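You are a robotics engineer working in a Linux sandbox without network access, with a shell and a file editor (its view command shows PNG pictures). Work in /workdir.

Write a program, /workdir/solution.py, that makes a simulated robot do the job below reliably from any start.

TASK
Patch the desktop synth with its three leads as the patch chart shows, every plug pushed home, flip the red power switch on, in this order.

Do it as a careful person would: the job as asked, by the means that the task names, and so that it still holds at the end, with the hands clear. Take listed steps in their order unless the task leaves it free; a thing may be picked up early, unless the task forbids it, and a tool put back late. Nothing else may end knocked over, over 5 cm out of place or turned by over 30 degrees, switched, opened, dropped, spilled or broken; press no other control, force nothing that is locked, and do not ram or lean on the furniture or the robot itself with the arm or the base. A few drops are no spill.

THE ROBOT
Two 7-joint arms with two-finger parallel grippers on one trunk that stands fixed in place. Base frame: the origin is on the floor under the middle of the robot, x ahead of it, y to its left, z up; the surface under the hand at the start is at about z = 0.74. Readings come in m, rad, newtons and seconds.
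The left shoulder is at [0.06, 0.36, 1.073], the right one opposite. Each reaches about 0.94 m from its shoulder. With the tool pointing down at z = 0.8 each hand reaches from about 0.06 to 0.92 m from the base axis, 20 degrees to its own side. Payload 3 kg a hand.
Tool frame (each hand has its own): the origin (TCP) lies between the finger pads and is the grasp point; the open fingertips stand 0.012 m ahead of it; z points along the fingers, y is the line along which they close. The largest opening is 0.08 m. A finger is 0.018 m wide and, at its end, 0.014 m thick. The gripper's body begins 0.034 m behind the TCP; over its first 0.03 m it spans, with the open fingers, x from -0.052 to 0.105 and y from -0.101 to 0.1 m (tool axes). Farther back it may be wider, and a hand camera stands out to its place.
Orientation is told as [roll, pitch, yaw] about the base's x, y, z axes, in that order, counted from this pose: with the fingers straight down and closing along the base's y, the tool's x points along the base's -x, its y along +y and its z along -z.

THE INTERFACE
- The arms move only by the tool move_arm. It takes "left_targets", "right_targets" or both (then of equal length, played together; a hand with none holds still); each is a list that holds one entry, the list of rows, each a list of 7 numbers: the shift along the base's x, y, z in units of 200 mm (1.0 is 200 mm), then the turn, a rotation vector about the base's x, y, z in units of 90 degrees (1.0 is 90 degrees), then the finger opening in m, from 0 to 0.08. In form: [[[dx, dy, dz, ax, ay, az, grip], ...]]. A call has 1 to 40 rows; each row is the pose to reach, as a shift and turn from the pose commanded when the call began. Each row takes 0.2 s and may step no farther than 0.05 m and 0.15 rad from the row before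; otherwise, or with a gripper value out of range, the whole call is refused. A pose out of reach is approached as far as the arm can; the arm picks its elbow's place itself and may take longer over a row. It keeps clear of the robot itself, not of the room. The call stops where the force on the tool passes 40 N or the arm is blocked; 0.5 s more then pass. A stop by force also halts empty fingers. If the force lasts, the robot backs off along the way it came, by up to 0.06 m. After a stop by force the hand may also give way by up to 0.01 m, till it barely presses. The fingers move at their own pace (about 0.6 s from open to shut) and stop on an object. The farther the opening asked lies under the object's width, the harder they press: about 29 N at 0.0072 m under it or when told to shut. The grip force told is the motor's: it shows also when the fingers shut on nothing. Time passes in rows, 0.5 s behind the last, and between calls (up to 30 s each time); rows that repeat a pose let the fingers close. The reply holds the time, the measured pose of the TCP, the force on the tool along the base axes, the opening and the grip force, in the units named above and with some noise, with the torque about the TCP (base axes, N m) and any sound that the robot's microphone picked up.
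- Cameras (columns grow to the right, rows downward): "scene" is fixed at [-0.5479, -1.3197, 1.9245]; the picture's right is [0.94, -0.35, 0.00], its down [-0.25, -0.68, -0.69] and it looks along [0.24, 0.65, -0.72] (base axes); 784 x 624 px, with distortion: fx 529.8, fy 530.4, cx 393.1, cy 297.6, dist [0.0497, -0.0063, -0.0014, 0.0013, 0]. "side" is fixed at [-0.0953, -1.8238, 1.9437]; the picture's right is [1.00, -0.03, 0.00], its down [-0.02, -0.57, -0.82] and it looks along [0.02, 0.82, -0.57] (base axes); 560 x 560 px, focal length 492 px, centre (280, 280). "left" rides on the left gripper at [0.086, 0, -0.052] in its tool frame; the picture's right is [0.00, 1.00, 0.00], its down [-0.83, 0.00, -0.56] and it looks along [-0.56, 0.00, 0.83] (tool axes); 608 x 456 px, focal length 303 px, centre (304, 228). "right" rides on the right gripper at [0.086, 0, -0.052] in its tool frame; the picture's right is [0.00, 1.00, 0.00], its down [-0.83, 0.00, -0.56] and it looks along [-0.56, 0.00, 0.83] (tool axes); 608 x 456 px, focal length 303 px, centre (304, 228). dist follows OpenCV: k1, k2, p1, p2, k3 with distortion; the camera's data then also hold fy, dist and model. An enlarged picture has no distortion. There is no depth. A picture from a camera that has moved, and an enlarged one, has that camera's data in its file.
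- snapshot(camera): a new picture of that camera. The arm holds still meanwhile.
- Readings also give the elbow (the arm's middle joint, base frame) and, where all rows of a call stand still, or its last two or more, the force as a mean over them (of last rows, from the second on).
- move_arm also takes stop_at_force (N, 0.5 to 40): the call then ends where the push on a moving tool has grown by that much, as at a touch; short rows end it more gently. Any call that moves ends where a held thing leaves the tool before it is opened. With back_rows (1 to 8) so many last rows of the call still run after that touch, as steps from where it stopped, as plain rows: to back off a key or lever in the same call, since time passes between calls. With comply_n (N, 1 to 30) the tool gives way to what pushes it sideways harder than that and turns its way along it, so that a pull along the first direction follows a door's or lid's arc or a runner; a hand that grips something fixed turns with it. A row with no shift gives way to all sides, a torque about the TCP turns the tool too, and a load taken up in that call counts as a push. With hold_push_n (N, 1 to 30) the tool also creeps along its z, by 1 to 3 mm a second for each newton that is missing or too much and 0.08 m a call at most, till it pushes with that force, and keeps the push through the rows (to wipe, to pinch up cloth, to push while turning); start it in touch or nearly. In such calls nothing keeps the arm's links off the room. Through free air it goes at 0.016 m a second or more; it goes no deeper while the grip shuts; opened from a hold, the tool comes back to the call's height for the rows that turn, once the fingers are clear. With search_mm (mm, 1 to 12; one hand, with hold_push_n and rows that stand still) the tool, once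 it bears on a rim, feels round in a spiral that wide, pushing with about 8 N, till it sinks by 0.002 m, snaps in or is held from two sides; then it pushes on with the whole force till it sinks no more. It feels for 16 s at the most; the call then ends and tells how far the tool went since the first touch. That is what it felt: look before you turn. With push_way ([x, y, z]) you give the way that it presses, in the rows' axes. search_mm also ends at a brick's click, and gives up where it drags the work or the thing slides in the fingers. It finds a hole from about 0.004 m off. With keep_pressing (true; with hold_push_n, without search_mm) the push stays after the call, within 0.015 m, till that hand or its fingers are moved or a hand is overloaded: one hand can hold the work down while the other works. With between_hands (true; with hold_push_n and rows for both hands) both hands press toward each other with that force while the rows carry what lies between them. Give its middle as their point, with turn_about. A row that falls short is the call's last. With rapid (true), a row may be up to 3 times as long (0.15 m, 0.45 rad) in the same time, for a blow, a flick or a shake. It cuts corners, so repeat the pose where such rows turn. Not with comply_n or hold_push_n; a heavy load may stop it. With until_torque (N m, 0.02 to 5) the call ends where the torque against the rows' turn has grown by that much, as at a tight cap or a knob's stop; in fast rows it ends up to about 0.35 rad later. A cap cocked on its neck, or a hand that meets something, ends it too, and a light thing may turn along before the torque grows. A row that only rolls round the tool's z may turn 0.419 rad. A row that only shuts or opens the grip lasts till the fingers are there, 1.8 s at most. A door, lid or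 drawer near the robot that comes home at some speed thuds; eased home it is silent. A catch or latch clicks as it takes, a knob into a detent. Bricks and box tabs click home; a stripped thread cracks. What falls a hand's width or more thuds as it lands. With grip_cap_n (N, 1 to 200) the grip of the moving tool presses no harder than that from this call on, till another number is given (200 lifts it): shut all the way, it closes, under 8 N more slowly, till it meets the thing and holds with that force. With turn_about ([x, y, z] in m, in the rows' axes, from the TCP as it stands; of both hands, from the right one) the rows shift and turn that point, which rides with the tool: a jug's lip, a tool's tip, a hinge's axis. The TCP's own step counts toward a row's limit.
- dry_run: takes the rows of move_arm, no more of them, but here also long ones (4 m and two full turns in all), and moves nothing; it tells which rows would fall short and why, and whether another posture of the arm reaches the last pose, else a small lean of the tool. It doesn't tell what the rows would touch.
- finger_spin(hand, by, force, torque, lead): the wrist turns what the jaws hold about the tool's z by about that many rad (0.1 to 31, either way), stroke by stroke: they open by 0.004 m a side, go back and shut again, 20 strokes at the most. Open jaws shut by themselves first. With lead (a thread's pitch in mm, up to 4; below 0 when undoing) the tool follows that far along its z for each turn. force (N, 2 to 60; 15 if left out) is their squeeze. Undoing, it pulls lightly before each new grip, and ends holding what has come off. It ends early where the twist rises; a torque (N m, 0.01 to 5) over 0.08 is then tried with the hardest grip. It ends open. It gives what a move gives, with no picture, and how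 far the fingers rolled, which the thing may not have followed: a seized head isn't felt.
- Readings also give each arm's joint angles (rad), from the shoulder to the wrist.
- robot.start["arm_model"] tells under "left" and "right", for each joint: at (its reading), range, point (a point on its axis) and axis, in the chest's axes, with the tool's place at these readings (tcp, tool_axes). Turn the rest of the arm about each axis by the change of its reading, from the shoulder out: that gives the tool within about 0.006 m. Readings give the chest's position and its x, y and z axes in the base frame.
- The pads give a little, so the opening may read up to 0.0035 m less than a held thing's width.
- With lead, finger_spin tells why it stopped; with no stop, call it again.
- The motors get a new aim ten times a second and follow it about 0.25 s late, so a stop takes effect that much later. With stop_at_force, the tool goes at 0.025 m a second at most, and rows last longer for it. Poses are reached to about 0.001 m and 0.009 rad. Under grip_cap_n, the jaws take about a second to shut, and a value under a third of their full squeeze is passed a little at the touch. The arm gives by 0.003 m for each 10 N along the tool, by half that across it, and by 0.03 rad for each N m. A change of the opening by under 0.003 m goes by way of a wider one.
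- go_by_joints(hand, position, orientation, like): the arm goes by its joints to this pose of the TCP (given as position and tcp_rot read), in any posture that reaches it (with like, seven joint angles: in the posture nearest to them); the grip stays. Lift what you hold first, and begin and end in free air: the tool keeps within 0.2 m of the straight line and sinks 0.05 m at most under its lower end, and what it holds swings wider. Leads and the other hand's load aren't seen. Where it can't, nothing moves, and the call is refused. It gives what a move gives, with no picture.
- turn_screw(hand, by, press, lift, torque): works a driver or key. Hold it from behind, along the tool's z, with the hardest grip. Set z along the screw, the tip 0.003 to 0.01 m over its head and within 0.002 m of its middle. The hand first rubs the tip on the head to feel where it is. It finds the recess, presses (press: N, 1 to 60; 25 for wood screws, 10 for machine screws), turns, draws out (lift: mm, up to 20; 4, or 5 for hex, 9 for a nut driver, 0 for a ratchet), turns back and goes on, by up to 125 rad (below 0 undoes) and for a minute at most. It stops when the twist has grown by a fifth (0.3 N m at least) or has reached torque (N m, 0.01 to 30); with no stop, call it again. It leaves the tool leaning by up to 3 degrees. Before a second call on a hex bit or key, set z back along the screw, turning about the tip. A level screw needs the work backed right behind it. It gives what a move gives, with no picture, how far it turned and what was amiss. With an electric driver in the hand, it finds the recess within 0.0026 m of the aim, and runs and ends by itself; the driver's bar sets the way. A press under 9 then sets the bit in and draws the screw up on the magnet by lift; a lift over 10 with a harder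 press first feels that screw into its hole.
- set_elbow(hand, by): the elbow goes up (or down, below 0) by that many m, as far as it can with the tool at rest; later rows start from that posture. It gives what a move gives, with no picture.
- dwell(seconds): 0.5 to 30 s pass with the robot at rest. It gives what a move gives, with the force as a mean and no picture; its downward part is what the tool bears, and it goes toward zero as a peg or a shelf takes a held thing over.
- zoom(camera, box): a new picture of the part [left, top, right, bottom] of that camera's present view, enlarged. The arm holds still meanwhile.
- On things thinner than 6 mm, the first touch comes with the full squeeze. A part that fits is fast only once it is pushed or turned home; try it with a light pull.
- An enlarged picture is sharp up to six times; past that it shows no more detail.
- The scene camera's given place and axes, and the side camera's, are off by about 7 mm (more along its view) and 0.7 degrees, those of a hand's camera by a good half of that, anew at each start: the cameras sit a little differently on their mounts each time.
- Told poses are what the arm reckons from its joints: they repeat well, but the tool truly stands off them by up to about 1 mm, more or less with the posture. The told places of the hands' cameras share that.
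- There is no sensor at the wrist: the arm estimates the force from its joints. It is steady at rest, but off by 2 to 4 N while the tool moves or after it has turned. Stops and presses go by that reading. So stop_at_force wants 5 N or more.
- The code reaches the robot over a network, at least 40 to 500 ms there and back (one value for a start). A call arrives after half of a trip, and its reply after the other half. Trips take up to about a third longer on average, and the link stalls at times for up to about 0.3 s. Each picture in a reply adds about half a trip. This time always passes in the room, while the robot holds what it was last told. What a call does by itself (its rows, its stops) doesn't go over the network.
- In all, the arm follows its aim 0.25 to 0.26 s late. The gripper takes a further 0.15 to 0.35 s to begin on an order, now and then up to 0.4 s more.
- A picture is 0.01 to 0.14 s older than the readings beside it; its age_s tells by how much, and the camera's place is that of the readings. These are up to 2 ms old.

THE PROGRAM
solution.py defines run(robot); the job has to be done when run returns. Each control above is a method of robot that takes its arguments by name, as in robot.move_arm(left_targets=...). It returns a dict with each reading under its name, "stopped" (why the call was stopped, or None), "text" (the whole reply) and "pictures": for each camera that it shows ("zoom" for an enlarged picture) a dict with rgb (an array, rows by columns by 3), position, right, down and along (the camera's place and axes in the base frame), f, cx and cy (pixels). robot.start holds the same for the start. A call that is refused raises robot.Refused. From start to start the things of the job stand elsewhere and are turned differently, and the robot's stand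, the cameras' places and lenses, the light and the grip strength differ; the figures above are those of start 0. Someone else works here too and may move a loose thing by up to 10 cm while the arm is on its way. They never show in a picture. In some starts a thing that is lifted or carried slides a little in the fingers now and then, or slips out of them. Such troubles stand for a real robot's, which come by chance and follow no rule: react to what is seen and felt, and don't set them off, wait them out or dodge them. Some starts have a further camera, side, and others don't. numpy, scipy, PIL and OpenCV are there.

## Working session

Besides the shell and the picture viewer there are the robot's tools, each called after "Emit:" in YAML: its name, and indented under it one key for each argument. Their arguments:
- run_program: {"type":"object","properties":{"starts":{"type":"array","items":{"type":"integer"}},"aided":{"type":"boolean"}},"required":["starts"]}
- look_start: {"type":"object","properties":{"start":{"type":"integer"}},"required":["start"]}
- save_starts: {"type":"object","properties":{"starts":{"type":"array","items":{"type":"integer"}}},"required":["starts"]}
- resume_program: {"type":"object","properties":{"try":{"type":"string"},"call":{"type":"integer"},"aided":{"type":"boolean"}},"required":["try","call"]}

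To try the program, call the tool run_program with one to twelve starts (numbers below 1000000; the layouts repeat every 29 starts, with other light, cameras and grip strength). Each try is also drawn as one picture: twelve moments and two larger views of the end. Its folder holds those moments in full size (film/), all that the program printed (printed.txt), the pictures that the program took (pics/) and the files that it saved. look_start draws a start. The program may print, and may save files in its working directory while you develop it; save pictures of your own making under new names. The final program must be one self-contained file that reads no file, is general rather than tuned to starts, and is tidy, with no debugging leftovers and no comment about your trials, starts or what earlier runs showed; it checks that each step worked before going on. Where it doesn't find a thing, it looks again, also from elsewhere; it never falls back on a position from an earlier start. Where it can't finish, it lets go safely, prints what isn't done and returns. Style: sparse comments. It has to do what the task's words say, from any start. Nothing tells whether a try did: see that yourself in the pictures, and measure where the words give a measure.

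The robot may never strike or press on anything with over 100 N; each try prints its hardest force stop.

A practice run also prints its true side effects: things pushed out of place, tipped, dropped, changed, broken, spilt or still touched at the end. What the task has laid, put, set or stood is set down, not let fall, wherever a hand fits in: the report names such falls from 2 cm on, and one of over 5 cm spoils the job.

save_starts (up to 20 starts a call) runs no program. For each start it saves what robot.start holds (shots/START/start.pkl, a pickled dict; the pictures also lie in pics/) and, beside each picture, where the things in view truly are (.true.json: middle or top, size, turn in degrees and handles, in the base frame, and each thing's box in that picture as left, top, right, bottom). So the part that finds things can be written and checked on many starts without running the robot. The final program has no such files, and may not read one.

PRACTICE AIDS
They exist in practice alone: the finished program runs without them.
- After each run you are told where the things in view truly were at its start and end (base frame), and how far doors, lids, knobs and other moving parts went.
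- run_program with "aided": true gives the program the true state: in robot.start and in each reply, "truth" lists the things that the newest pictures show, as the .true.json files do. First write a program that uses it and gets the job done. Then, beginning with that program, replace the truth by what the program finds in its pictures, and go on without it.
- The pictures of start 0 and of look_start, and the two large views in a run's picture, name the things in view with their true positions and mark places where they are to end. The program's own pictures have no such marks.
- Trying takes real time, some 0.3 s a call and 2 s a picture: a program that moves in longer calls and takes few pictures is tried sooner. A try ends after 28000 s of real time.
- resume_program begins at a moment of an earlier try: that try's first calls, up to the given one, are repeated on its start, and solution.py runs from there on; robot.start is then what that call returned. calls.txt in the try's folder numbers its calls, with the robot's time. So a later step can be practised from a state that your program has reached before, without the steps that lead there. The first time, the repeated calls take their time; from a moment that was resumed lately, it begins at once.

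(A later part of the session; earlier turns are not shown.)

```bash
cd /workdir && cat dev/rig.py dev/room.py; cat key.sh k2.sh ll.sh ed.py; ls runs | tail -30
```

```text
TOOL_DOWN = np.diag([-1.0, 1.0, -1.0])
SHOULDER, WRIST = np.array([0.06, 0.36, 1.073]), np.array([0, 0, -0.207])
LEAN, CARRY_LEAN = np.radians([30, 10])
OTHER = {"left": "right", "right": "left"}
CAMERA = Pose([0.087, 0, -0.052], np.array([[0, 1, 0], [-0.827, 0, -0.562], [-0.562, 0, 0.827]]).T)


def hand_pose(position, yaw=0.0, lean=0.0, roll=0.0):
    """The fingers point down and `lean` toward `yaw`; the camera trails behind them."""
    return Pose(position, Rotation.from_euler("ZXY", [yaw, roll, -lean]).as_matrix() @ TOOL_DOWN)


def rotation_between(start, end):
    return Rotation.from_matrix(end.R @ start.R.T).as_rotvec()


def gap(start, end):
    return np.linalg.norm(end.p - start.p), np.linalg.norm(rotation_between(start, end))


def between(start, end, share):
    return Pose(start.p + (end.p - start.p) * share, turn(rotation_between(start, end) * share) @ start.R)


def yaw_of(pose):
    return heading(np.cross(pose.R[:, 1], UP))


def arm_span(hand, pose):
    return pose.to_base(WRIST) - SHOULDER * [1, SIDE[hand], 1]


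def stretch(hand, pose):
    """The share of the arm's comfortable reach that a pose takes."""
    x, y, z = arm_span(hand, pose)
    return np.hypot(np.hypot(x, y) - 0.088, z) / 0.705


def twist(hand, pose):
    """The share of the wrist's comfortable turn that a pose takes."""
    outward = SIDE[hand] * (yaw_of(pose) - heading(arm_span(hand, pose)))
    return max(outward / np.radians(100), abs(yaw_of(pose)) / np.radians(165))


def reaches(hand, pose):
    return stretch(hand, pose) < 1 and twist(hand, pose) < 1


def eased(hand, pose):
    """Near the shoulder a leaning hand cramps the wrist, so there it travels more upright."""
    return pose if stretch(hand, pose) > 0.75 else hand_pose(pose.p, yaw_of(pose), CARRY_LEAN)


def within_reach(hand, pose):
    while stretch(hand, pose) > 0.99 and pose.p[0] > 0.3:
        pose = pose.shifted([-0.005, 0, 0])
    return pose


class Chain:
    """An arm's kinematics, to foresee the postures that a path leads it through."""

    def __init__(self, model, chest, side):
        self.side = side
        self.rest, self.range = np.array(model["at"]), np.array(model["range"])
        self.points, self.axes = np.add(model["point"], chest), [unit(np.array(axis)) for axis in model["axis"]]
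        self.tool = Pose(np.add(model["tcp"], chest), np.transpose(model["tool_axes"]))

    def links(self, joints):
        """The tool's pose, a point on each joint's axis, and the axes."""
        link, points, axes = Pose(np.zeros(3), np.eye(3)), [], []
        for point, axis, rotation in zip(self.points, self.axes, turn(self.axes * (joints - self.rest)[:, None])):
            points.append(link.to_base(point))
            axes.append(link.R @ axis)
            link = Pose(link.to_base(point - rotation @ point), link.R @ rotation)
        return Pose(link.to_base(self.tool.p), link.R @ self.tool.R), points, axes

    def state(self, joints):
        """The tool's pose and the Jacobian."""
        tool, points, axes = self.links(joints)
        return tool, np.hstack([np.cross(axes, tool.p - points), axes]).T

    def toward(self, joints, target):
        """The least change of the joints that brings the tool to a nearby pose, and how freely it moves there."""
        tool, jacobian = self.state(joints)
        error = np.r_[target.p - tool.p, rotation_between(tool, target)]
        square = jacobian @ jacobian.T + 1e-5 * np.eye(6)
        return joints + jacobian.T @ np.linalg.solve(square, error), np.sqrt(np.linalg.eigvalsh(square)[0])

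    def housing(self, joints, target):
        """The middle line of the wrist's housing, which bulges toward the other arm, once the tool is at a pose."""
        start = self.links(joints)[0]
        for share in np.linspace(0.1, 1, 10):
            joints = self.toward(joints, between(start, target, share))[0]
        _, points, axes = self.links(joints)
        return points[5] - self.side * np.outer(np.linspace(-0.01, 0.09, 5), axes[5])

    def margins(self, joints):
        return np.minimum(joints - self.range[:, 0], self.range[:, 1] - joints)

    def strain(self, joints, path):
        """How near a path takes the arm to its joints' ends, a singular posture, a flipped wrist or a low elbow."""
        strains = []
        for target in path:
            joints, freedom = self.toward(joints, target)
            strains.append(10 * np.maximum(0, 0.22 - self.margins(joints)).sum() + 30 * max(0, 0.06 - freedom)
                           + 0.5 * abs(joints[2]) + 0.3 * abs(joints[4]) + max(0, abs(joints[4]) - 1.0))
        return (max(strains) + np.mean(strains)) / 2

    def swing(self, joints, way):
        """The postures that follow as the elbow swings one way while the tool stays."""
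        tool, postures = self.state(joints)[0], []
        drift = way * np.array([1, 0, -1, 0, 0.5, 0, 0])
        for _ in range(24):
            idle = np.linalg.svd(self.state(joints)[1])[2][-1]
            drift = idle * np.sign(idle @ drift)
            margin = self.margins(joints).min()
            joints = self.toward(self.toward(joints + 0.15 * drift, tool)[0], tool)[0]
            if self.margins(joints).min() < min(0.1, margin):
                break
            postures.append(joints)
        return postures[1::2]


class Arms:
    """Moves the hands to poses in the base frame and takes their pictures."""

    def __init__(self, robot):
        self.robot = robot
        self.reply = robot.start
        self.aim = {hand: self.pose(hand) for hand in SIDE}
        self.grip = {hand: min(0.08, self.width(hand)) for hand in SIDE}
        self.mount = {hand: np.zeros(6) for hand in SIDE}
        chest = robot.start["chest position"]
        self.chain = {hand: Chain(robot.start["arm_model"][hand], chest, SIDE[hand]) for hand in SIDE}
        self.heard = ""
        self.snagged = False

    def pose(self, hand):
        axes = Rotation.from_euler("xyz", self.reply[hand + "_tcp_rot"]).as_matrix() @ TOOL_DOWN
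        return Pose(self.reply[hand + "_position"], axes)

    def width(self, hand):
        return self.reply[hand + "_width"]

    def joints(self, hand):
        return np.array(self.reply[hand + "_joint angles"])

    def housing(self, hand, pose):
        return self.chain[hand].housing(self.joints(hand), pose)

    def prepare(self, hand, waypoints, gain=0.15):
        """In free air, swing the elbow to where it suits the path ahead."""
        chain, joints = self.chain[hand], self.joints(hand)
        path = [row[hand] for row in self.rows({hand: waypoints}, 0.03, 0.1)]
        best, least = [], chain.strain(joints, path) - gain
        for postures in (chain.swing(joints, way) for way in (1, -1) if least > 0.25):
            for count, posture in enumerate(postures, 1):
                strain = chain.strain(posture, path)
                if strain < least:
                    best, least = postures[:count], strain
        pose = self.aim[hand]
        for posture in best[::-3][::-1]:
            self.go_by_joints(hand, pose, posture)

    def go_by_joints(self, hand, pose, posture):
        orientation = Rotation.from_matrix(pose.R @ TOOL_DOWN).as_euler("xyz")
        try:
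            self.reply = self.robot.go_by_joints(hand=hand, position=pose.p.tolist(), orientation=orientation.tolist(),
                                                 like=posture.tolist())
        except self.robot.Refused:
            return
        self.take_bearings([hand])

    def rows(self, paths, step, angle):
        rows, starts = [], {hand: self.aim[hand] for hand in paths}
        for waypoints in zip(*paths.values()):
            ends = dict(zip(paths, waypoints))
            gaps = np.array([gap(starts[hand], ends[hand]) for hand in paths]) / [step, angle]
            count = int(np.ceil(gaps.max() - 1e-6))
            rows += [{hand: between(starts[hand], ends[hand], k / count) for hand in paths} for k in range(1, count + 1)]
            starts = ends
        return rows or [starts]

    def move_together(self, paths, step=0.04, angle=0.14, settle=0, **options):
        """Follow each hand's waypoints; tells whether the hands got there."""
        rows = self.rows(paths, step, angle)
        rows += rows[-1:] * settle
        for first in range(0, len(rows), 40):
            batch = rows[first:first + 40]
            targets = {hand + "_targets": [[self.command(hand, row[hand]) for row in batch]] for hand in paths}
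            self.aim.update(batch[-1])
            self.reply = self.robot.move_arm(**targets, **options)
            self.heard += "".join(line for line in self.reply["text"].splitlines() if line.startswith("heard"))
            if self.reply["stopped"] or "leant on" in self.reply["text"] or any(self.is_short(hand) for hand in paths):
                self.take_bearings(paths)
                return False
        if settle > 1:
            self.take_bearings(paths)
        return True

    def command(self, hand, pose):
        start = self.aim[hand]
        return np.r_[(pose.p - start.p) / 0.2, rotation_between(start, pose) / (np.pi / 2), self.grip[hand]].tolist()

    def is_short(self, hand):
        distance, angle = gap(self.pose(hand), self.aim[hand])
        return distance > 0.012 or angle > 0.08

    def take_bearings(self, hands):
        self.aim.update({hand: self.pose(hand) for hand in hands})

    def move(self, hand, *waypoints, grip=None, **options):
        if grip is not None:
            self.grip[hand] = grip
        return self.move_together({hand: waypoints}, **options)

    def ease(self, hand, *waypoints, force=7):
        """Move slowly; give up, with a little slack, where the hand is held back twice at one place."""
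        self.snagged, width = False, self.width(hand)
        for waypoint in waypoints:
            start, snags = self.aim[hand], []
            while not self.move(hand, waypoint, step=0.005, angle=0.06, stop_at_force=force):
                here = self.aim[hand]
                if not self.reply["stopped"] or self.width(hand) < width - 0.003:
                    return False
                self.move(hand, between(here, start, 0.015 / max(0.015, np.dot(gap(here, start), [1, 0.05]))), step=0.008)
                self.snagged = len(snags) > 3 or any(np.dot(gap(snag, here), [1, 0.05]) < 0.012 for snag in snags)
                if self.snagged:
                    return False
                snags.append(here)
        return True

    def set_grip(self, hand, opening, **options):
        for _ in range(3):
            if self.move(hand, self.aim[hand], grip=opening, **options):
                return

    def look(self, hand):
        return View(self.robot.snapshot(camera=hand)["pictures"][hand], hand, self.mount[hand])

    def look_closely(self, hand, points, half_width):
        """An enlarged picture of at least this width that takes in all the points."""
        local = CAMERA.to_local(self.pose(hand).to_local(np.reshape(points, (-1, 3))))
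        lens = self.robot.start["pictures"][hand]
        size, scale = np.array(lens["rgb"].shape[1::-1]), lens["f"] / local[:, 2].mean()
        pixels = size / 2 + lens["f"] * local[:, :2] / local[:, 2:]
        share = max(scale * half_width / size[0], *(np.ptp(pixels, axis=0) / 2 + 0.045 * scale) / size)
        half = size * np.clip(share, 1 / 12, 0.48)
        centre = np.clip((pixels.min(0) + pixels.max(0)) / 2, half, size - half)
        box = np.r_[centre - half, centre + half].round().astype(int).tolist()
        return View(self.robot.zoom(camera=hand, box=box)["pictures"]["zoom"], hand, self.mount[hand])


def box_surface(*ranges):
    axes = [np.linspace(low, high, int(np.ceil(abs(high - low) / 0.007)) + 1) for low, high in ranges]
    points = np.array(list(itertools.product(*axes)))
    return points[((points == points.min(0)) | (points == points.max(0))).any(1)]


# The gripper in its tool frame: palm, body, connector, camera, its bracket and the wrist; then one finger.
GRIPPER = np.concatenate([box_surface(*box) for box in (
    ((-0.021, 0.021), (-0.103, 0.103), (-0.06, -0.036)), ((-0.03, 0.03), (-0.1, 0.1), (-0.115, -0.06)),
    ((-0.052, -0.028), (-0.017, 0.017), (-0.084, -0.047)), ((0.072, 0.108), (-0.02, 0.02), (-0.083, -0.049)),
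    ((0.03, 0.072), (-0.008, 0.008), (-0.083, -0.06)), ((-0.045, 0.045), (-0.045, 0.045), (-0.16, -0.115)))])
FINGER = np.concatenate([box_surface((-0.009, 0.009), (0, 0.014), (-0.008, 0.012)),
                         box_surface((-0.0105, 0.0105), (0, 0.02), (-0.02, -0.008)),
                         box_surface((-0.0105, 0.0105), (0, 0.027), (-0.036, -0.02))])


def bare_bench(view):
    """The pixels that show wood or a lead."""
    shades = np.log(cv2.GaussianBlur(view.rgb, (0, 0), 1.2) + 4)
    tint = -np.diff(shades, axis=2)
    wood = np.median(tint[:len(tint) // 3].reshape(-1, 2), axis=0)
    bare = ((np.abs(tint - wood) < [0.13, 0.24]).all(2) & (tint.sum(2) > wood.sum() - 0.18)
            & (shades[..., 0] > np.median(shades[..., 0]) - 1.3))
    return np.max([bare] + [view.mask(colour) for colour in COLOURS], axis=0).astype(np.float32)


def off_synth(synth, points):
    x, y, _ = np.moveaxis(synth.to_local(points), -1, 0)
    return np.maximum(np.abs(x - SYNTH_DEPTH / 2) - SYNTH_DEPTH / 2, np.abs(y) - SYNTH_HALF_WIDTH)


class Relief:
    """How high things stand on the bench, with a margin; whatever isn't recognised counts as tall."""

    CELL, TALL, TRAY = 0.002, 0.17, 0.032

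    def __init__(self, views, synth, taken):
        grid = bench_grid(self.CELL, 0)
        x, y, _ = np.moveaxis(synth.to_local(grid), 2, 0)
        away = off_synth(synth, grid)
        bare = np.max([view.sample(bare_bench(view), grid) for view in views], axis=0) > 0.5
        red = np.max([view.sample(view.mask("red"), grid) for view in views], axis=0) > 0.5
        tray = cv2.morphologyEx((red & ~bare).astype(np.uint8), cv2.MORPH_OPEN, disc(2))
        tray = cv2.morphologyEx(tray, cv2.MORPH_CLOSE, disc(12))
        other = ~bare & (tray == 0) & (away > 0) & (grid[..., 0] > 0.45)
        other = cv2.morphologyEx(other.astype(np.uint8), cv2.MORPH_OPEN, disc(7))
        self.heights = np.maximum(self.TRAY * cv2.dilate(tray, disc(3)), self.TALL * cv2.dilate(other, disc(8)))
        self.add(away < 0.007, SYNTH_HEIGHT + np.where(x > 0.02, 0.028, 0.006))
        self.open = (self.heights < self.TALL) & (away > -0.002) & (grid[..., 0] < 1)
        self.cables = np.zeros_like(self.heights)
        for jack in taken:
            _, across, height = JACKS[jack]
            behind = -x - BARREL - BOOT
            self.add((np.abs(y - across) < 0.009) & (x < 0) & (behind < 0.002), height + 0.009)
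            stub = (np.abs(y - across) < 0.005) & (behind > 0)
            self.cables[stub] = height - 0.6 * behind[stub]

    def add(self, cells, height):
        self.heights = np.maximum(self.heights, cells * height)

    def cells(self, points):
        index = np.rint((np.asarray(points) - BENCH_CORNER)[..., :2] / self.CELL).astype(int)
        return tuple(np.moveaxis(np.clip(index, 0, np.array(self.heights.shape) - 1), -1, 0))

    def height(self, points):
        return self.heights[self.cells(points)]

    def is_open(self, points):
        """Whether a lead could lie there."""
        return self.open[self.cells(points)]

    def with_plugs(self, plugs):
        relief = copy.copy(self)
        for rear, front, radius in ((-0.014, 0.014, 3), (-0.03, 0.044, 2)):
            marks = np.zeros(self.heights.shape, np.uint8)
            for plug in plugs:
                marks[self.cells(plug.at(np.arange(rear, front, 0.001)))] = 1
            relief.add(cv2.dilate(marks, disc(radius)), 0.01)
        return relief

    def widened(self, by):
        relief = copy.copy(self)
        relief.heights = cv2.dilate(self.heights, disc(round(by / self.CELL)))
        return relief

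    def clearance(self, pose, opening):
        """How far the gripper stays above solid things, and above the cables that leave the seated plugs."""
        finger = FINGER + [0, opening / 2, 0]
        points = pose.to_base(np.concatenate([GRIPPER, finger, finger * [1, -1, 1]]))
        cells, rise = self.cells(points), points[:, 2] - BENCH
        return (rise - self.heights[cells]).min(), (rise - self.cables[cells]).min()

    def headroom(self, housing):
        """How far the wrist's housing stays above solid things."""
        rim = np.array([0.048 * direction(angle) for angle in np.arange(0, 2 * np.pi, 0.5)])
        points = housing[:, None] + rim - 0.05 * UP
        return (points[..., 2] - BENCH - self.height(points)).min()
# key lines of runs
for r in "$@"; do echo "== $r"; grep '^#' runs/$r/log.txt | tr -s ' ' | sed -e 's/the force on the tool changed by as much as was asked.*/FSTOP/' -e 's/out of reach, approached as far as the arm can//' -e 's/(1 is at the shoulder)//' -e 's/^# //' | grep -vE 'enter .* True|landing|heard: snap..$|best_grasp -> G.* skew0 lean30 op28 c0.[0-2]|fit_held.* 1\.[1-9][0-9]*$' | awk '/standing_out/{s=s" "$NF; n=$1; next} {if(s){print n,"out",s; s=""} print} END{if(s)print n,"out",s}' | cut -c1-150; done
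# only the unusual lines
for r in "$@"; do sh key.sh $r | grep -vE 'push<insert|switch_on.*click|inspect .* cable|best_grasp -> None|resting_place|open_place|best_grasp' | cut -c1-130; echo "fetches $(grep -c 'pick<fetch [lr]' runs/$r/log.txt) snaps $(grep -c 'heard.*snap' runs/$r/log.txt)"; done
# log slice: run first last [filter]
awk -v a=$2 -v b=$3 '/^[0-9]+ /{n=$1} n>=a&&n<=b&&!/^    J/' runs/$1/log.txt | grep -E "${4:-.}" | tr -s ' ' | cut -c1-170
def edit(path, *pairs):
    s=open(path).read()
    for a,b in zip(pairs[::2],pairs[1::2]):
        assert s.count(a)==1,(s.count(a),a)
        s=s.replace(a,b)
    open(path,'w').write(s)
def redo(path, name, text):
    """replace a def (by name) with new text"""
    import re
    s=open(path).read()
    m=re.search(r'^( *)def '+name+r'\(.*?(?=^\n*(?:\1(?:def |@|# )|def |class |[A-Z#])|\Z)',s,re.S|re.M) 
    ind=m.group(1); L=s[m.start():].split('\n'); n=1
    while n<len(L) and (not L[n].strip() or L[n].startswith(ind+' ')): n+=1
    while not L[n-1].strip(): n-=1
    s=s[:m.start()]+text.strip('\n')+'\n'+'\n'.join(L[n:])
    open(path,'w').write(s)
027_start20
027_start328
027_start49
028_start20
028_start322
028_start328
028_start49
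029_start20
030_start20
030_start328
031_start107
031_start136
031_start380
031_start386
031_start409
031_start415
031_start48
031_start51
031_start53
031_start78
032_start165
032_start194
032_start223
032_start252
032_start438
032_start444
032_start467
032_start473
032_start496
032_start78
```

```bash
cd /workdir && ls runs/031_start107 | head -20; ls runs/031_start107/*.py 2>/dev/null; sh key.sh 031_start107 | head -30; sh key.sh 031_start386 | head -24; sh key.sh 031_start380 | head -24; cat sh.py
```

```text
calls.txt
film
film.png
log.txt
p002.pkl
p003.pkl
p005.pkl
p007.pkl
p009.pkl
p012.pkl
p014.pkl
p016.pkl
p019.pkl
p022.pkl
p023.pkl
p024.pkl
p027.pkl
p055.pkl
p056.pkl
p057.pkl
runs/031_start107/solution.py
== 031_start107
24 t39 inspect green -> green ['P[-109, -11, 6]128/-0', 'P[-76, 14, 6]128/-0'] cable14
24 t39 pinch -> R[-4, -146, 2]-180/-0
24 t39 best_grasp -> G(right P[-109, -11, 6]128/-0 skew0 lean6 op17 c0.3)
35 free<patch !! ["stopped in row 10 (right hand): FSTOP
57 t133 inspect green -> green ['P[-29, -58, 7]76/0', 'P[-234, -275, 7]128/-0'] cable21
67 bring<patch !! ["stopped in row 35 (right hand): FSTOP
83 push<insert !! ["stopped in row 7 (right hand): FSTOP
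86 push<insert !! ["stopped in row 3 (right hand): FSTOP
98 t232 inspect yellow -> yellow ['P[196, -253, 8]2/0', 'P[195, -211, 7]1/0'] cable24
98 t232 best_grasp -> None
98 t232 best_grasp -> G(right P[196, -253, 8]2/0 skew0 lean6 op28 c0.2)
98 t232 open_place OSC OUT -> 0.3027 [-76, -259, 15]42
98 t232 best_grasp -> G(right P[196, -253, 8]2/0 skew0 lean6 op28 c0.4)
98 t232 open_place OSC OUT -> 0.3027 [-76, -259, 15]42
107 put_down<fetch !! ["stopped in row 11 (right hand): FSTOP
109 put_down<fetch !! ["stopped in row 3 (right hand): FSTOP
111 put_down<fetch !! ["stopped in row 4 (right hand): FSTOP
122 t284 inspect yellow -> yellow ['P[172, -213, 7]2/0', 'P[179, -252, 7]4/0'] cable22
122 t284 best_grasp -> None
122 t284 best_grasp -> G(right R[83, -264, 3]12/-0 skew0 lean6 op20 c0.9)
122 t284 open_place OSC OUT -> 0.4036 [-221, -226, 14]12
122 t284 best_grasp -> G(right R[83, -264, 3]12/-0 skew0 lean6 op20 c0.8)
122 t284 open_place OSC OUT -> 0.4036 [-221, -226, 14]12
143 t345 inspect yellow -> yellow ['P[-127, -207, 7]-6/0', 'P[-124, -223, 7]1/-0'] cable17
143 t345 best_grasp -> None
143 t345 best_grasp -> G(left R[-198, -196, 3]168/-0 skew180 lean6 op20 c0.8)
143 t345 open_place OSC OUT -> 0.2020 [-211, -66, 14]-12
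143 t345 best_grasp -> G(left R[-190, -226, 3]6/-0 skew0 lean6 op20 c0.8)
143 t345 open_place OSC OUT -> None
== 031_start386
24 t37 inspect green -> green ['P[-97, -79, 7]126/-0', 'P[-63, -55, 7]126/-0'] cable20
24 t37 pinch -> R[17, -157, 3]180/-0
24 t37 best_grasp -> G(right P[-97, -79, 7]126/-0 skew0 lean6 op17 c0.2)
55 t121 inspect green -> green ['P[-76, -143, 7]94/0', 'P[-211, -250, 7]128/-0'] cable19
78 push<insert !! ["stopped in row 7 (right hand): FSTOP
81 push<insert !! ["stopped in row 3 (right hand): FSTOP
84 push<insert !! ['heard: snap', "stopped in row 8 (right hand): FSTOP
93 t208 inspect yellow -> yellow ['P[84, -270, 8]46/0', 'P[110, -287, 8]51/0'] cable21
93 t208 best_grasp -> None
93 t208 best_grasp -> G(right R[82, -319, 3]27/-0 skew0 lean6 op20 c0.6)
93 t208 open_place OSC OUT -> None
93 t208 resting_place yellow -> [-160, -270, 14]27
93 t208 best_grasp -> G(right R[82, -319, 3]27/-0 skew0 lean6 op20 c0.6)
93 t208 open_place OSC OUT -> None
93 t208 resting_place yellow -> [-160, -270, 14]27
106 put_down<fetch !! ["stopped in row 6 (right hand): FSTOP
114 t261 inspect yellow -> yellow ['P[-146, -290, 8]11/0', 'P[-125, -244, 8]47/-0'] cable13
114 t261 best_grasp -> G(right P[-125, -244, 8]47/-0 skew0 lean30 op28 c0.6)
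123 pick<bring !! ['stopped in row 1 (right hand): the held thing left the tool; the commanded pose is now the measured one']
144 push<insert !! ["stopped in row 7 (right hand): FSTOP
147 push<insert !! ["stopped in row 3 (right hand): FSTOP
150 push<insert !! ["stopped in row 6 (right hand): FSTOP
151 push<insert !! ["stopped in row 6 (right hand): FSTOP
== 031_start380
24 t36 inspect green -> green ['P[-189, -54, 7]123/0', 'P[-154, -32, 7]123/0'] cable19
59 t112 inspect yellow -> yellow ['P[-6, -249, 6]35/0', 'P[18, -283, 6]35/0'] cable20
59 t112 best_grasp -> None
59 t112 best_grasp -> G(right P[-6, -249, 6]35/0 skew0 lean6 op28 c0.1)
59 t112 open_place OSC OUT -> 0.1414 [-136, -153, 13]35
59 t112 best_grasp -> G(right P[18, -283, 6]35/0 skew0 lean6 op17 c0.2)
59 t112 open_place OSC OUT -> 0.2094 [-39, -232, 13]35
81 t169 inspect yellow -> yellow ['P[-88, -289, 6]-6/0', 'P[-123, -145, 6]42/0'] cable19
116 t264 inspect purple -> purple ['P[148, 235, 6]34/1', 'P[124, 269, 6]34/1'] cable19
116 t264 pinch -> R[46, 156, 2]180/-0
116 t264 best_grasp -> G(left R[71, 235, 2]29/0 skew205 lean6 op30 c2.6)
126 free<patch !! ["stopped in row 5 (left hand): FSTOP
128 free<patch !! ["stopped in row 6 (left hand): FSTOP
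129 SETBACK the lead is caught free<patch
129 t297 resting_place purple -> [-220, 210, 13]-126
131 put_down !! ["stopped in row 18 (left hand): FSTOP
133 put_down !! ["stopped in row 6 (left hand): FSTOP
144 t326 inspect purple -> purple ['P[-40, 299, 6]55/1', 'P[149, 234, 6]35/1'] cable16
144 t326 best_grasp -> G(left P[-40, 299, 6]55/1 skew0 lean6 op28 c0.2)
173 t401 inspect purple -> purple ['P[-177, 263, 5]64/0', 'P[46, 215, 5]24/1'] cable20
201 push<insert !! ["stopped in row 7 (right hand): FSTOP
223 out  -0.0005 -0.0009 0.0120 -0.0016 -0.0014 0.0119
230 push<press_home !! ["stopped in row 4 (right hand): FSTOP
import pickle,sys,cv2,numpy as np
# usage: sh.py out cols scale files...
out,cols,sc=sys.argv[1],int(sys.argv[2]),float(sys.argv[3])
import os
if os.path.exists("v/"+out+".png"): os.remove("v/"+out+".png")
ims=[]
for f in sys.argv[4:]:
    im=pickle.load(open(f,'rb'))['pic']['rgb'][:,:,::-1] if f.endswith('pkl') else cv2.imread(f)
    if im.shape[:2]==(456,608): im=im[::-1,::-1]
    im=cv2.resize(im,(int(608*sc),int(456*sc)),interpolation=cv2.INTER_AREA if sc<1 else cv2.INTER_CUBIC)
    cv2.putText(im,f.split('/')[-1][:-4],(3,14),0,0.5,(0,255,255),1)
    ims.append(im)
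while len(ims)%cols: ims.append(ims[0]*0)
cv2.imwrite('v/'+out+'.png',np.vstack([np.hstack(ims[i:i+cols]) for i in range(0,len(ims),cols)]))
```

```bash
cd /workdir && python sh.py a 3 0.8 runs/031_start107/p023.pkl runs/031_start386/p023.pkl runs/031_start380/p114.pkl runs/031_start107/p056.pkl runs/031_start386/p054.pkl runs/031_start380/p142.pkl; ls runs/031_start380/p1[14]*; awk '/def free\(/,/def roomy_side/' runs/031_start107/solution.py
```

```text
runs/031_start380/p114.pkl
runs/031_start380/p115.pkl
runs/031_start380/p116.pkl
runs/031_start380/p119.pkl
runs/031_start380/p142.pkl
runs/031_start380/p143.pkl
runs/031_start380/p144.pkl
runs/031_start380/p147.pkl
    def free(self, lead, pinch):
        """Draw a lead out from under the synth while the other hand tilts the synth onto its rear feet."""
        arms, inward = self.arms, self.synth.R[:, 0]
        hand = "left" if self.synth.to_local(pinch.centre)[1] > 0 else "right"
        helper, side = OTHER[hand], -SIDE[hand]
        outermost = sorted(lead.plugs, key=lambda plug: side * self.synth.to_local(plug.centre)[1])[:1]
        grasp = self.best_grasp([g for g in self.any_grasps(self.handles(lead), outermost) if g.hand == hand], lead)
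        if grasp is None or self.tilts > 3:
            raise Setback(f"the {lead.colour} lead is stuck under the synth")
        slack = 0.8 * np.linalg.norm(grasp.pose.p - pinch.centre)
        places = [Pose(pinch.centre - slack * turn(side * angle * UP) @ inward + 0.04 * UP, grasp.pose.R)
                  for angle in (0.55, 0.8, 0.3, 1.1)]
        ready = max(places, key=lambda place: self.is_free(self.relief, hand, place))
        goal = ready.shifted(-inward * min(0.13, ready.p[0] - 0.4))
        self.pick(grasp, lead, [ready, goal])
        self.check_haul(arms.ease(hand, *self.way_to(ready, grasp.pose)))
        touch = self.facing([-0.015, 0.02 * side, SYNTH_HEIGHT - 0.006], lean=0.6, roll=-0.45 * side)
        before = touch.shifted(-0.015 * inward)
        aloft = within_reach(helper, self.above(before.shifted(0.05 * side * self.synth.R[:, 1])))
        arms.prepare(helper, [aloft, before, touch])
        arms.move(helper, aloft, grip=0.0)
        self.lower(helper, before, settle=2)
        self.tilts += 1
        if arms.move(helper, touch, touch.shifted(0.018 * inward + 0.016 * UP), step=0.002, stop_at_force=22):
            arms.ease(hand, goal)
        arms.move(helper, touch, before, step=0.002)
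        arms.move(helper, aloft, step=0.02)
        self.put_down(arms.aim[hand].shifted(UP * (grasp.pose.p[2] - arms.aim[hand].p[2])))

    def roomy_side(self, jack):
```

View /workdir/v/a.png

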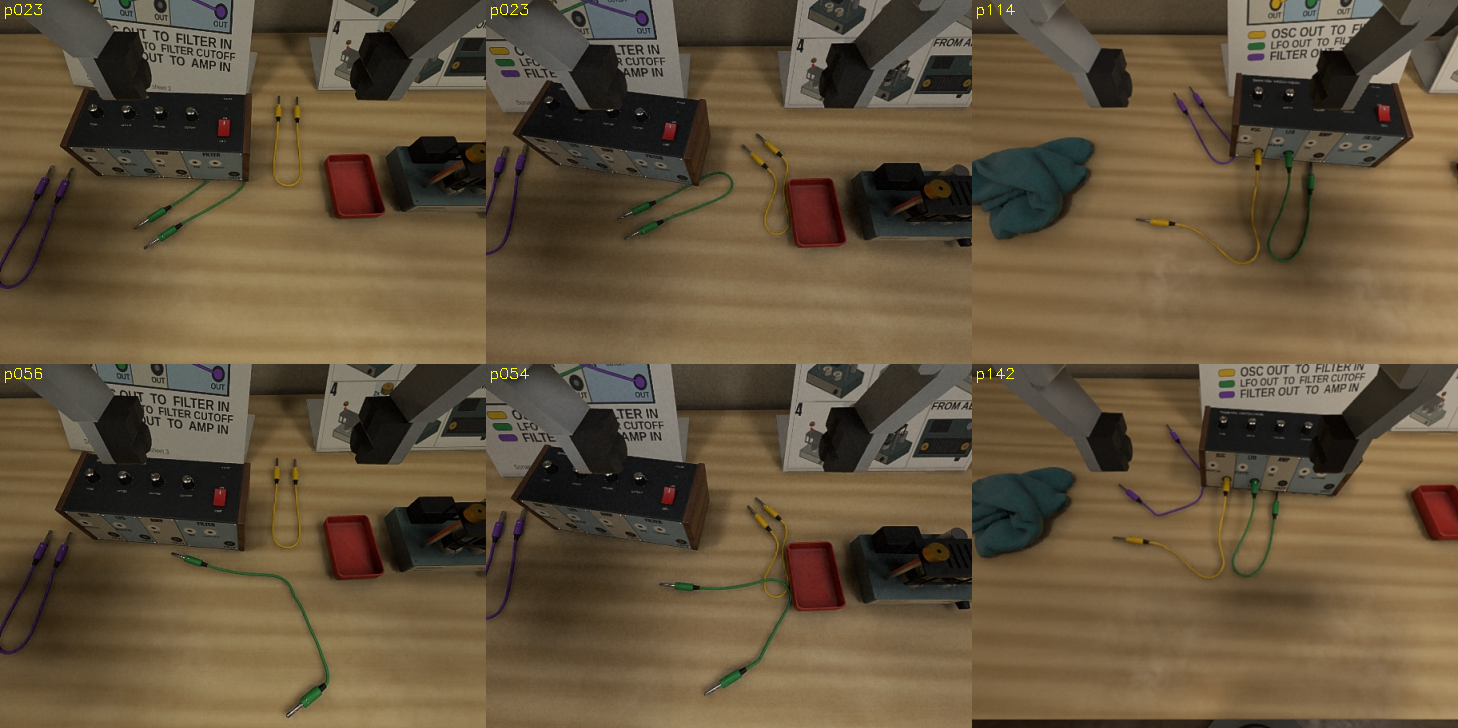

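```bash
cd /workdir && awk '/def pinch\(/,/def free/' runs/031_start107/solution.py; for r in 031_start107 031_start136 031_start78 031_start386 031_start415 031_start409; do echo == $r; grep -E '^#' runs/$r/log.txt | grep -E 'inspect (green|purple)|pinch|best_grasp|SETBACK|free<' | head -9 | cut -c1-140; done
```

```text
    def pinch(self, lead):
        """The place where the synth stands on a loose lead, which then shows in two pieces; else None."""
        grid = bench_grid(0.002, 0.002)
        away = off_synth(self.synth, grid)
        cable = (lead.view.sample(lead.view.mask(lead.colour), grid) > 0.3) & (away > -0.004)
        for plug in lead.plugs:
            cable[self.relief.cells(plug.at(np.arange(0, -0.034, -0.001)))] = True
        _, labels, stats, _ = cv2.connectedComponentsWithStats(cv2.dilate(cable.astype(np.uint8), disc(1)))
        touching = cable & (away < 0.005) & (stats[labels, cv2.CC_STAT_AREA] > 60)
        if self.anchor(lead.colour) or len(np.unique(labels[touching])) < 2:
            return None
        return Rod(max(grid[touching], key=lambda spot: abs(self.synth.to_local(spot)[1])), -self.synth.R[:, 0])

    def free(self, lead, pinch):
== 031_start107
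# 24 t39 inspect green -> green ['P[-109, -11, 6]128/-0', 'P[-76, 14, 6]128/-0'] cable14
# 24 t39 pinch -> R[-4, -146, 2]-180/-0
# 24 t39 best_grasp -> G(right P[-109, -11, 6]128/-0 skew0 lean6 op17 c0.3)
# 35 free<patch !! ["stopped in row 10 (right hand): the force on the tool changed by as much as was asked; the commanded pose now lies on t
# 57 t133 inspect green -> green ['P[-29, -58, 7]76/0', 'P[-234, -275, 7]128/-0'] cable21
# 57 t133 best_grasp -> G(right P[-234, -275, 7]128/-0 skew0 lean30 op28 c0.2)
# 98 t232 best_grasp -> None
# 98 t232 best_grasp -> G(right P[196, -253, 8]2/0 skew0 lean6 op28 c0.2)
# 98 t232 best_grasp -> G(right P[196, -253, 8]2/0 skew0 lean6 op28 c0.4)
== 031_start136
# 24 t44 inspect green -> green ['P[-109, -10, 7]128/-0', 'P[-75, 16, 7]128/-0'] cable15
# 24 t44 pinch -> R[-2, -145, 2]180/-0
# 24 t44 best_grasp -> G(right P[-109, -10, 7]128/-0 skew180 lean6 op28 c0.3)
# 56 t142 inspect green -> green ['P[-61, -24, 7]85/0', 'P[-246, -207, 7]126/-0'] cable22
# 56 t142 best_grasp -> G(right P[-246, -207, 7]126/-0 skew0 lean30 op28 c0.1)
# 95 t241 best_grasp -> None
# 95 t241 best_grasp -> G(right R[2, -214, 3]51/-0 skew0 lean6 op20 c1.2)
# 95 t241 best_grasp -> G(right R[2, -214, 3]51/-0 skew0 lean6 op20 c1.2)
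# 117 t303 best_grasp -> G(right P[5, -261, 7]-1/0 skew10 lean30 op24 c0.8)
== 031_start78
# 24 t45 inspect green -> green ['P[-108, -11, 7]128/-0', 'P[-75, 15, 7]128/-0'] cable14
# 24 t45 pinch -> R[-2, -146, 3]-180/0
# 24 t45 best_grasp -> G(right P[-108, -11, 7]128/-0 skew180 lean6 op28 c0.3)
# 57 t146 inspect green -> green ['P[-257, -204, -1]137/-0'] cable20
# 57 t146 best_grasp -> G(right P[-257, -204, -1]137/-0 skew0 lean30 op28 c0.2)
# 90 SETBACK the green plug doesn't go into LFO OUT insert<patch
# 105 t264 inspect green -> green ['P[-107, -28, -3]-21/1'] cable21
# 105 t264 best_grasp -> G(right P[-107, -28, -3]-21/1 skew0 lean30 op28 c0.0)
# 131 SETBACK the green plug doesn't go into LFO OUT insert<patch
== 031_start386
# 24 t37 inspect green -> green ['P[-97, -79, 7]126/-0', 'P[-63, -55, 7]126/-0'] cable20
# 24 t37 pinch -> R[17, -157, 3]180/-0
# 24 t37 best_grasp -> G(right P[-97, -79, 7]126/-0 skew0 lean6 op17 c0.2)
# 55 t121 inspect green -> green ['P[-76, -143, 7]94/0', 'P[-211, -250, 7]128/-0'] cable19
# 55 t121 best_grasp -> G(right P[-211, -250, 7]128/-0 skew0 lean30 op28 c0.0)
# 93 t208 best_grasp -> None
# 93 t208 best_grasp -> G(right R[82, -319, 3]27/-0 skew0 lean6 op20 c0.6)
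# 93 t208 best_grasp -> G(right R[82, -319, 3]27/-0 skew0 lean6 op20 c0.6)
# 114 t261 best_grasp -> G(right P[-125, -244, 8]47/-0 skew0 lean30 op28 c0.6)
== 031_start415
# 24 t39 inspect green -> green ['P[-95, -78, 6]126/0', 'P[-61, -53, 6]127/-0'] cable19
# 24 t39 pinch -> R[23, -157, 2]180/0
# 24 t39 best_grasp -> G(right P[-95, -78, 6]126/0 skew0 lean6 op17 c0.2)
# 55 t128 inspect green -> green ['P[-76, -142, 7]96/0', 'P[-207, -253, 7]128/0'] cable21
# 55 t128 best_grasp -> G(right P[-207, -253, 7]128/0 skew0 lean30 op28 c0.0)
# 93 t220 best_grasp -> None
# 93 t220 best_grasp -> G(right R[86, -317, 2]27/-0 skew0 lean6 op20 c0.6)
# 93 t220 best_grasp -> G(right R[86, -317, 2]27/-0 skew0 lean6 op20 c0.6)
# 114 t277 best_grasp -> G(right P[-125, -248, 7]43/-0 skew30 lean30 op42 c1.7)
== 031_start409
# 24 t36 inspect green -> green ['P[-154, -33, 6]123/0', 'P[-189, -56, 6]123/1'] cable20
# 24 t36 best_grasp -> G(right P[-189, -56, 6]123/1 skew0 lean30 op28 c0.0)
# 61 t117 best_grasp -> None
# 61 t117 best_grasp -> G(right P[-7, -250, 6]35/1 skew0 lean6 op28 c0.1)
# 61 t117 best_grasp -> G(right P[16, -285, 6]35/0 skew0 lean6 op17 c0.2)
# 83 t175 best_grasp -> G(right P[-91, -289, 6]-6/0 skew0 lean30 op28 c0.0)
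# 119 t275 inspect purple -> purple ['P[149, 235, 6]34/1', 'P[125, 270, 6]34/1'] cable18
# 119 t275 pinch -> R[46, 156, 2]-180/-0
# 119 t275 best_grasp -> G(left R[70, 234, 2]28/0 skew205 lean6 op30 c2.6)
```

```bash
cd /workdir && sh ll.sh 031_start78 24 54 'free|T gre|T desk' | head -60
```

```text
30 t69 pick<free r [587.4 -88. 753.8] [ -0.2 -5.7 -54.7] F [0.0, -0.2, 0.0] w13.7
31 t71 pick<free r [587.4 -88. 753.8] [ -0.2 -5.7 -54.7] F [0.0, -0.1, -0.1] w12.6
32 t74 free<patch r [588.4 -89.4 794.9] [ -0.2 -5.7 -54.7] F [-0.4, -1.6, -2.0] w12.6
33 t75 free<patch r [578.6 -88.3 794.5] [ -0.1 -5.7 -54.7] F [1.7, -0.8, -1.1] w12.6
34 t84 free<patch r [ 568.7 -281.2 794.7] [ -0.2 -5.6 -54.6] F [2.1, 0.2, -1.6] w12.6
36 t91 free<patch l [664.5 -2.1 960. ] [-30.2 -30.5 13.7] F [-0.7, 0.0, -1.6] w0.0
37 t97 free<patch l [661.6 -52.8 845.2] [-30.3 -30.6 13.6] F [-0.9, -1.5, -0.3] w0.0
38 t102 free<patch l [688.5 -56.5 860.4] [-30. -30.1 13.9] F [-12.6, 0.8, -0.1] w0.0
39 t109 free<patch r [ 438.4 -276. 782.5] [ -0.2 -5.7 -54.7] F [0.5, 0.1, -1.3] w12.6
40 t114 free<patch l [661.8 -53.3 845.3] [-30.3 -30.6 14.1] F [2.4, -1.9, 1.0] w0.0
41 t116 free<patch l [664.4 -3.2 959.9] [-30.3 -30.6 14.1] F [0.6, 0.5, -1.3] w0.0
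42 t118 put_down<free r [ 438.6 -276.5 795.4] [ -0.2 -5.7 -54.7] F [2.1, -1.7, -1.5] w12.6
43 t119 put_down<free r [ 438.7 -276.4 795.3] [ -0.2 -5.7 -54.7] F [0.2, 0.3, -0.1] w12.6
44 t120 put_down<free r [ 438.7 -276.4 795.3] [ -0.2 -5.7 -54.7] F [0.3, 0.2, -0.6] w12.6
45 t122 put_down<free r [ 438.3 -275.8 771.5] [ -0.2 -5.7 -54.7] F [-0.1, 0.8, 1.6] w12.6
46 t125 put_down<free r [ 438.9 -276.4 755.1] [ -0.2 -5.7 -54.7] F [1.5, -0.6, 0.0] w12.6
```

```bash
cd /workdir && for r in 032_start78 032_start473 032_start444 032_start165; do echo == $r; grep -E '^#' runs/$r/log.txt | grep -E 'inspect (green)|pinch|landing|SETBACK|stray' | head -12 | cut -c1-140; done; for r in 031_start107 031_start136 031_start386 031_start415; do echo == $r; grep -E '^#' runs/$r/log.txt | grep -E 'inspect (green)|pinch|landing LFO|SETBACK|stray' | head -12 | cut -c1-140; done; grep -n 'JACKS =' -A6 dev/see.py
```

```text
== 032_start78
# 24 t45 inspect green -> green ['P[-108, -12, 7]128/-0', 'P[-75, 14, 7]128/-0'] cable14
# 24 t45 pinch -> right
# 38 SETBACK the lead is caught free<patch
# 59 t134 inspect green -> green ['P[-67, 5, 7]132/0', 'P[-121, -205, 7]96/-0'] cable15
# 59 t134 pinch -> right
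# 91 t228 inspect green -> green ['P[-109, -65, 8]81/-0', 'P[-264, -297, 9]96/-0'] cable21
# 91 t228 landing LFO OUT -> -0.0550
# 194 t511 landing OSC OUT -> 0.0950
# 234 t624 landing FILTER OUT -> -0.1840
# 278 t757 stray_lead green -> yellow ['P[-149, -65, 8]-78/0'] cable22
# 302 t825 stray_lead green -> yellow ['P[-168, 52, 7]-36/0'] cable22
# 322 t882 inspect green -> green ['P[-6, 33, 7]96/-0'] cable17
== 032_start473
# 24 t38 inspect green -> green ['P[-62, -55, 6]127/-0', 'P[-96, -80, 6]126/0'] cable19
# 24 t38 pinch -> right
# 55 t125 inspect green -> green ['P[-144, -200, 7]103/-0', 'P[-258, -333, 7]143/-0'] cable22
# 55 t125 landing LFO OUT -> -0.0550
# 156 t363 landing OSC OUT -> 0.0950
# 196 t467 landing FILTER OUT -> -0.1840
# 240 t580 stray_lead green -> yellow ['P[-113, -22, 7]-30/0'] cable22
# 263 t632 inspect green -> green ['P[-283, 236, 7]153/0'] cable21
# 302 t722 stray_lead purple -> yellow ['P[-119, 30, 7]52/-0'] cable24
# 325 t777 stray_lead purple -> yellow ['P[-110, 48, 7]42/-0'] cable22
# 421 SETBACK the yellow lead isn't in the fingers check_hold<pick
# 437 SETBACK the yellow lead isn't in the fingers check_hold<bring
== 032_start444
# 24 t38 inspect green -> green ['P[-96, -80, 7]127/-0', 'P[-62, -55, 7]126/0'] cable19
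# 24 t38 pinch -> right
# 55 t127 inspect green -> green ['P[-139, -188, 7]101/-0', 'P[-259, -325, 7]149/-0'] cable22
# 55 t127 landing LFO OUT -> -0.0550
# 113 t276 landing OSC OUT -> 0.1550
# 155 t385 landing FILTER OUT -> -0.1840
# 199 t494 inspect green -> green ['P[-144, -137, 7]-76/0'] cable22
== 032_start165
# 24 t39 inspect green -> green ['P[-108, -10, 6]128/0', 'P[-74, 16, 6]128/0'] cable13
# 24 t39 pinch -> right
# 61 t131 inspect green -> green ['P[-186, -252, 0]138/-0'] cable16
# 61 t131 pinch -> right
# 93 t210 inspect green -> green ['P[-71, -112, 6]81/0'] cable21
# 93 t210 landing LFO OUT -> 0.0350
# 150 t349 landing OSC OUT -> 0.1550
# 167 SETBACK the yellow lead isn't in the fingers check_hold<bring
# 191 t447 landing OSC OUT -> 0.1550
# 231 t549 landing FILTER OUT -> -0.1840
# 274 t660 inspect green -> green ['P[-358, 42, 7]108/2'] cable21
== 031_start107
# 24 t39 inspect green -> green ['P[-109, -11, 6]128/-0', 'P[-76, 14, 6]128/-0'] cable14
# 24 t39 pinch -> R[-4, -146, 2]-180/-0
# 57 t133 inspect green -> green ['P[-29, -58, 7]76/0', 'P[-234, -275, 7]128/-0'] cable21
# 57 t133 landing LFO OUT -> -0.0550
# 245 t617 inspect green -> green ['P[-9, -170, 7]-15/1'] cable24
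# 272 t680 inspect green -> green ['P[-98, -128, 7]-25/0'] cable24
== 031_start136
# 24 t44 inspect green -> green ['P[-109, -10, 7]128/-0', 'P[-75, 16, 7]128/-0'] cable15
# 24 t44 pinch -> R[-2, -145, 2]180/-0
# 56 t142 inspect green -> green ['P[-61, -24, 7]85/0', 'P[-246, -207, 7]126/-0'] cable22
# 56 t142 landing LFO OUT -> -0.0550
# 225 t607 inspect green -> green ['P[-100, -210, 7]-58/0'] cable22
== 031_start386
# 24 t37 inspect green -> green ['P[-97, -79, 7]126/-0', 'P[-63, -55, 7]126/-0'] cable20
# 24 t37 pinch -> R[17, -157, 3]180/-0
# 55 t121 inspect green -> green ['P[-76, -143, 7]94/0', 'P[-211, -250, 7]128/-0'] cable19
# 55 t121 landing LFO OUT -> -0.0550
# 228 t535 inspect green -> green ['P[-116, -152, 7]-63/0'] cable23
== 031_start415
# 24 t39 inspect green -> green ['P[-95, -78, 6]126/0', 'P[-61, -53, 6]127/-0'] cable19
# 24 t39 pinch -> R[23, -157, 2]180/0
# 55 t128 inspect green -> green ['P[-76, -142, 7]96/0', 'P[-207, -253, 7]128/0'] cable21
# 55 t128 landing LFO OUT -> -0.0550
# 199 t507 inspect green -> green ['P[-122, -148, 7]-65/0'] cable24
20:JACKS = {**{name: np.array([0, y, 0.074]) for name, y in INPUTS.items()},
21-         **{name: np.array([0, y, 0.034]) for name, y in OUTPUTS.items()}}
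22-SYNTH_DEPTH, SYNTH_HALF_WIDTH, SYNTH_HEIGHT = 0.12, 0.152, 0.112
23-SWITCH, LAMP = np.array([0.040, -0.108, 0.118]), np.array([0.0855, -0.108, 0.114])
24-
25-PIN, BARREL, BOOT = 0.030, 0.034, 0.012
26-BARREL_RADIUS, PIN_RADIUS, CABLE = 0.0065, 0.0032, 0.0045
```

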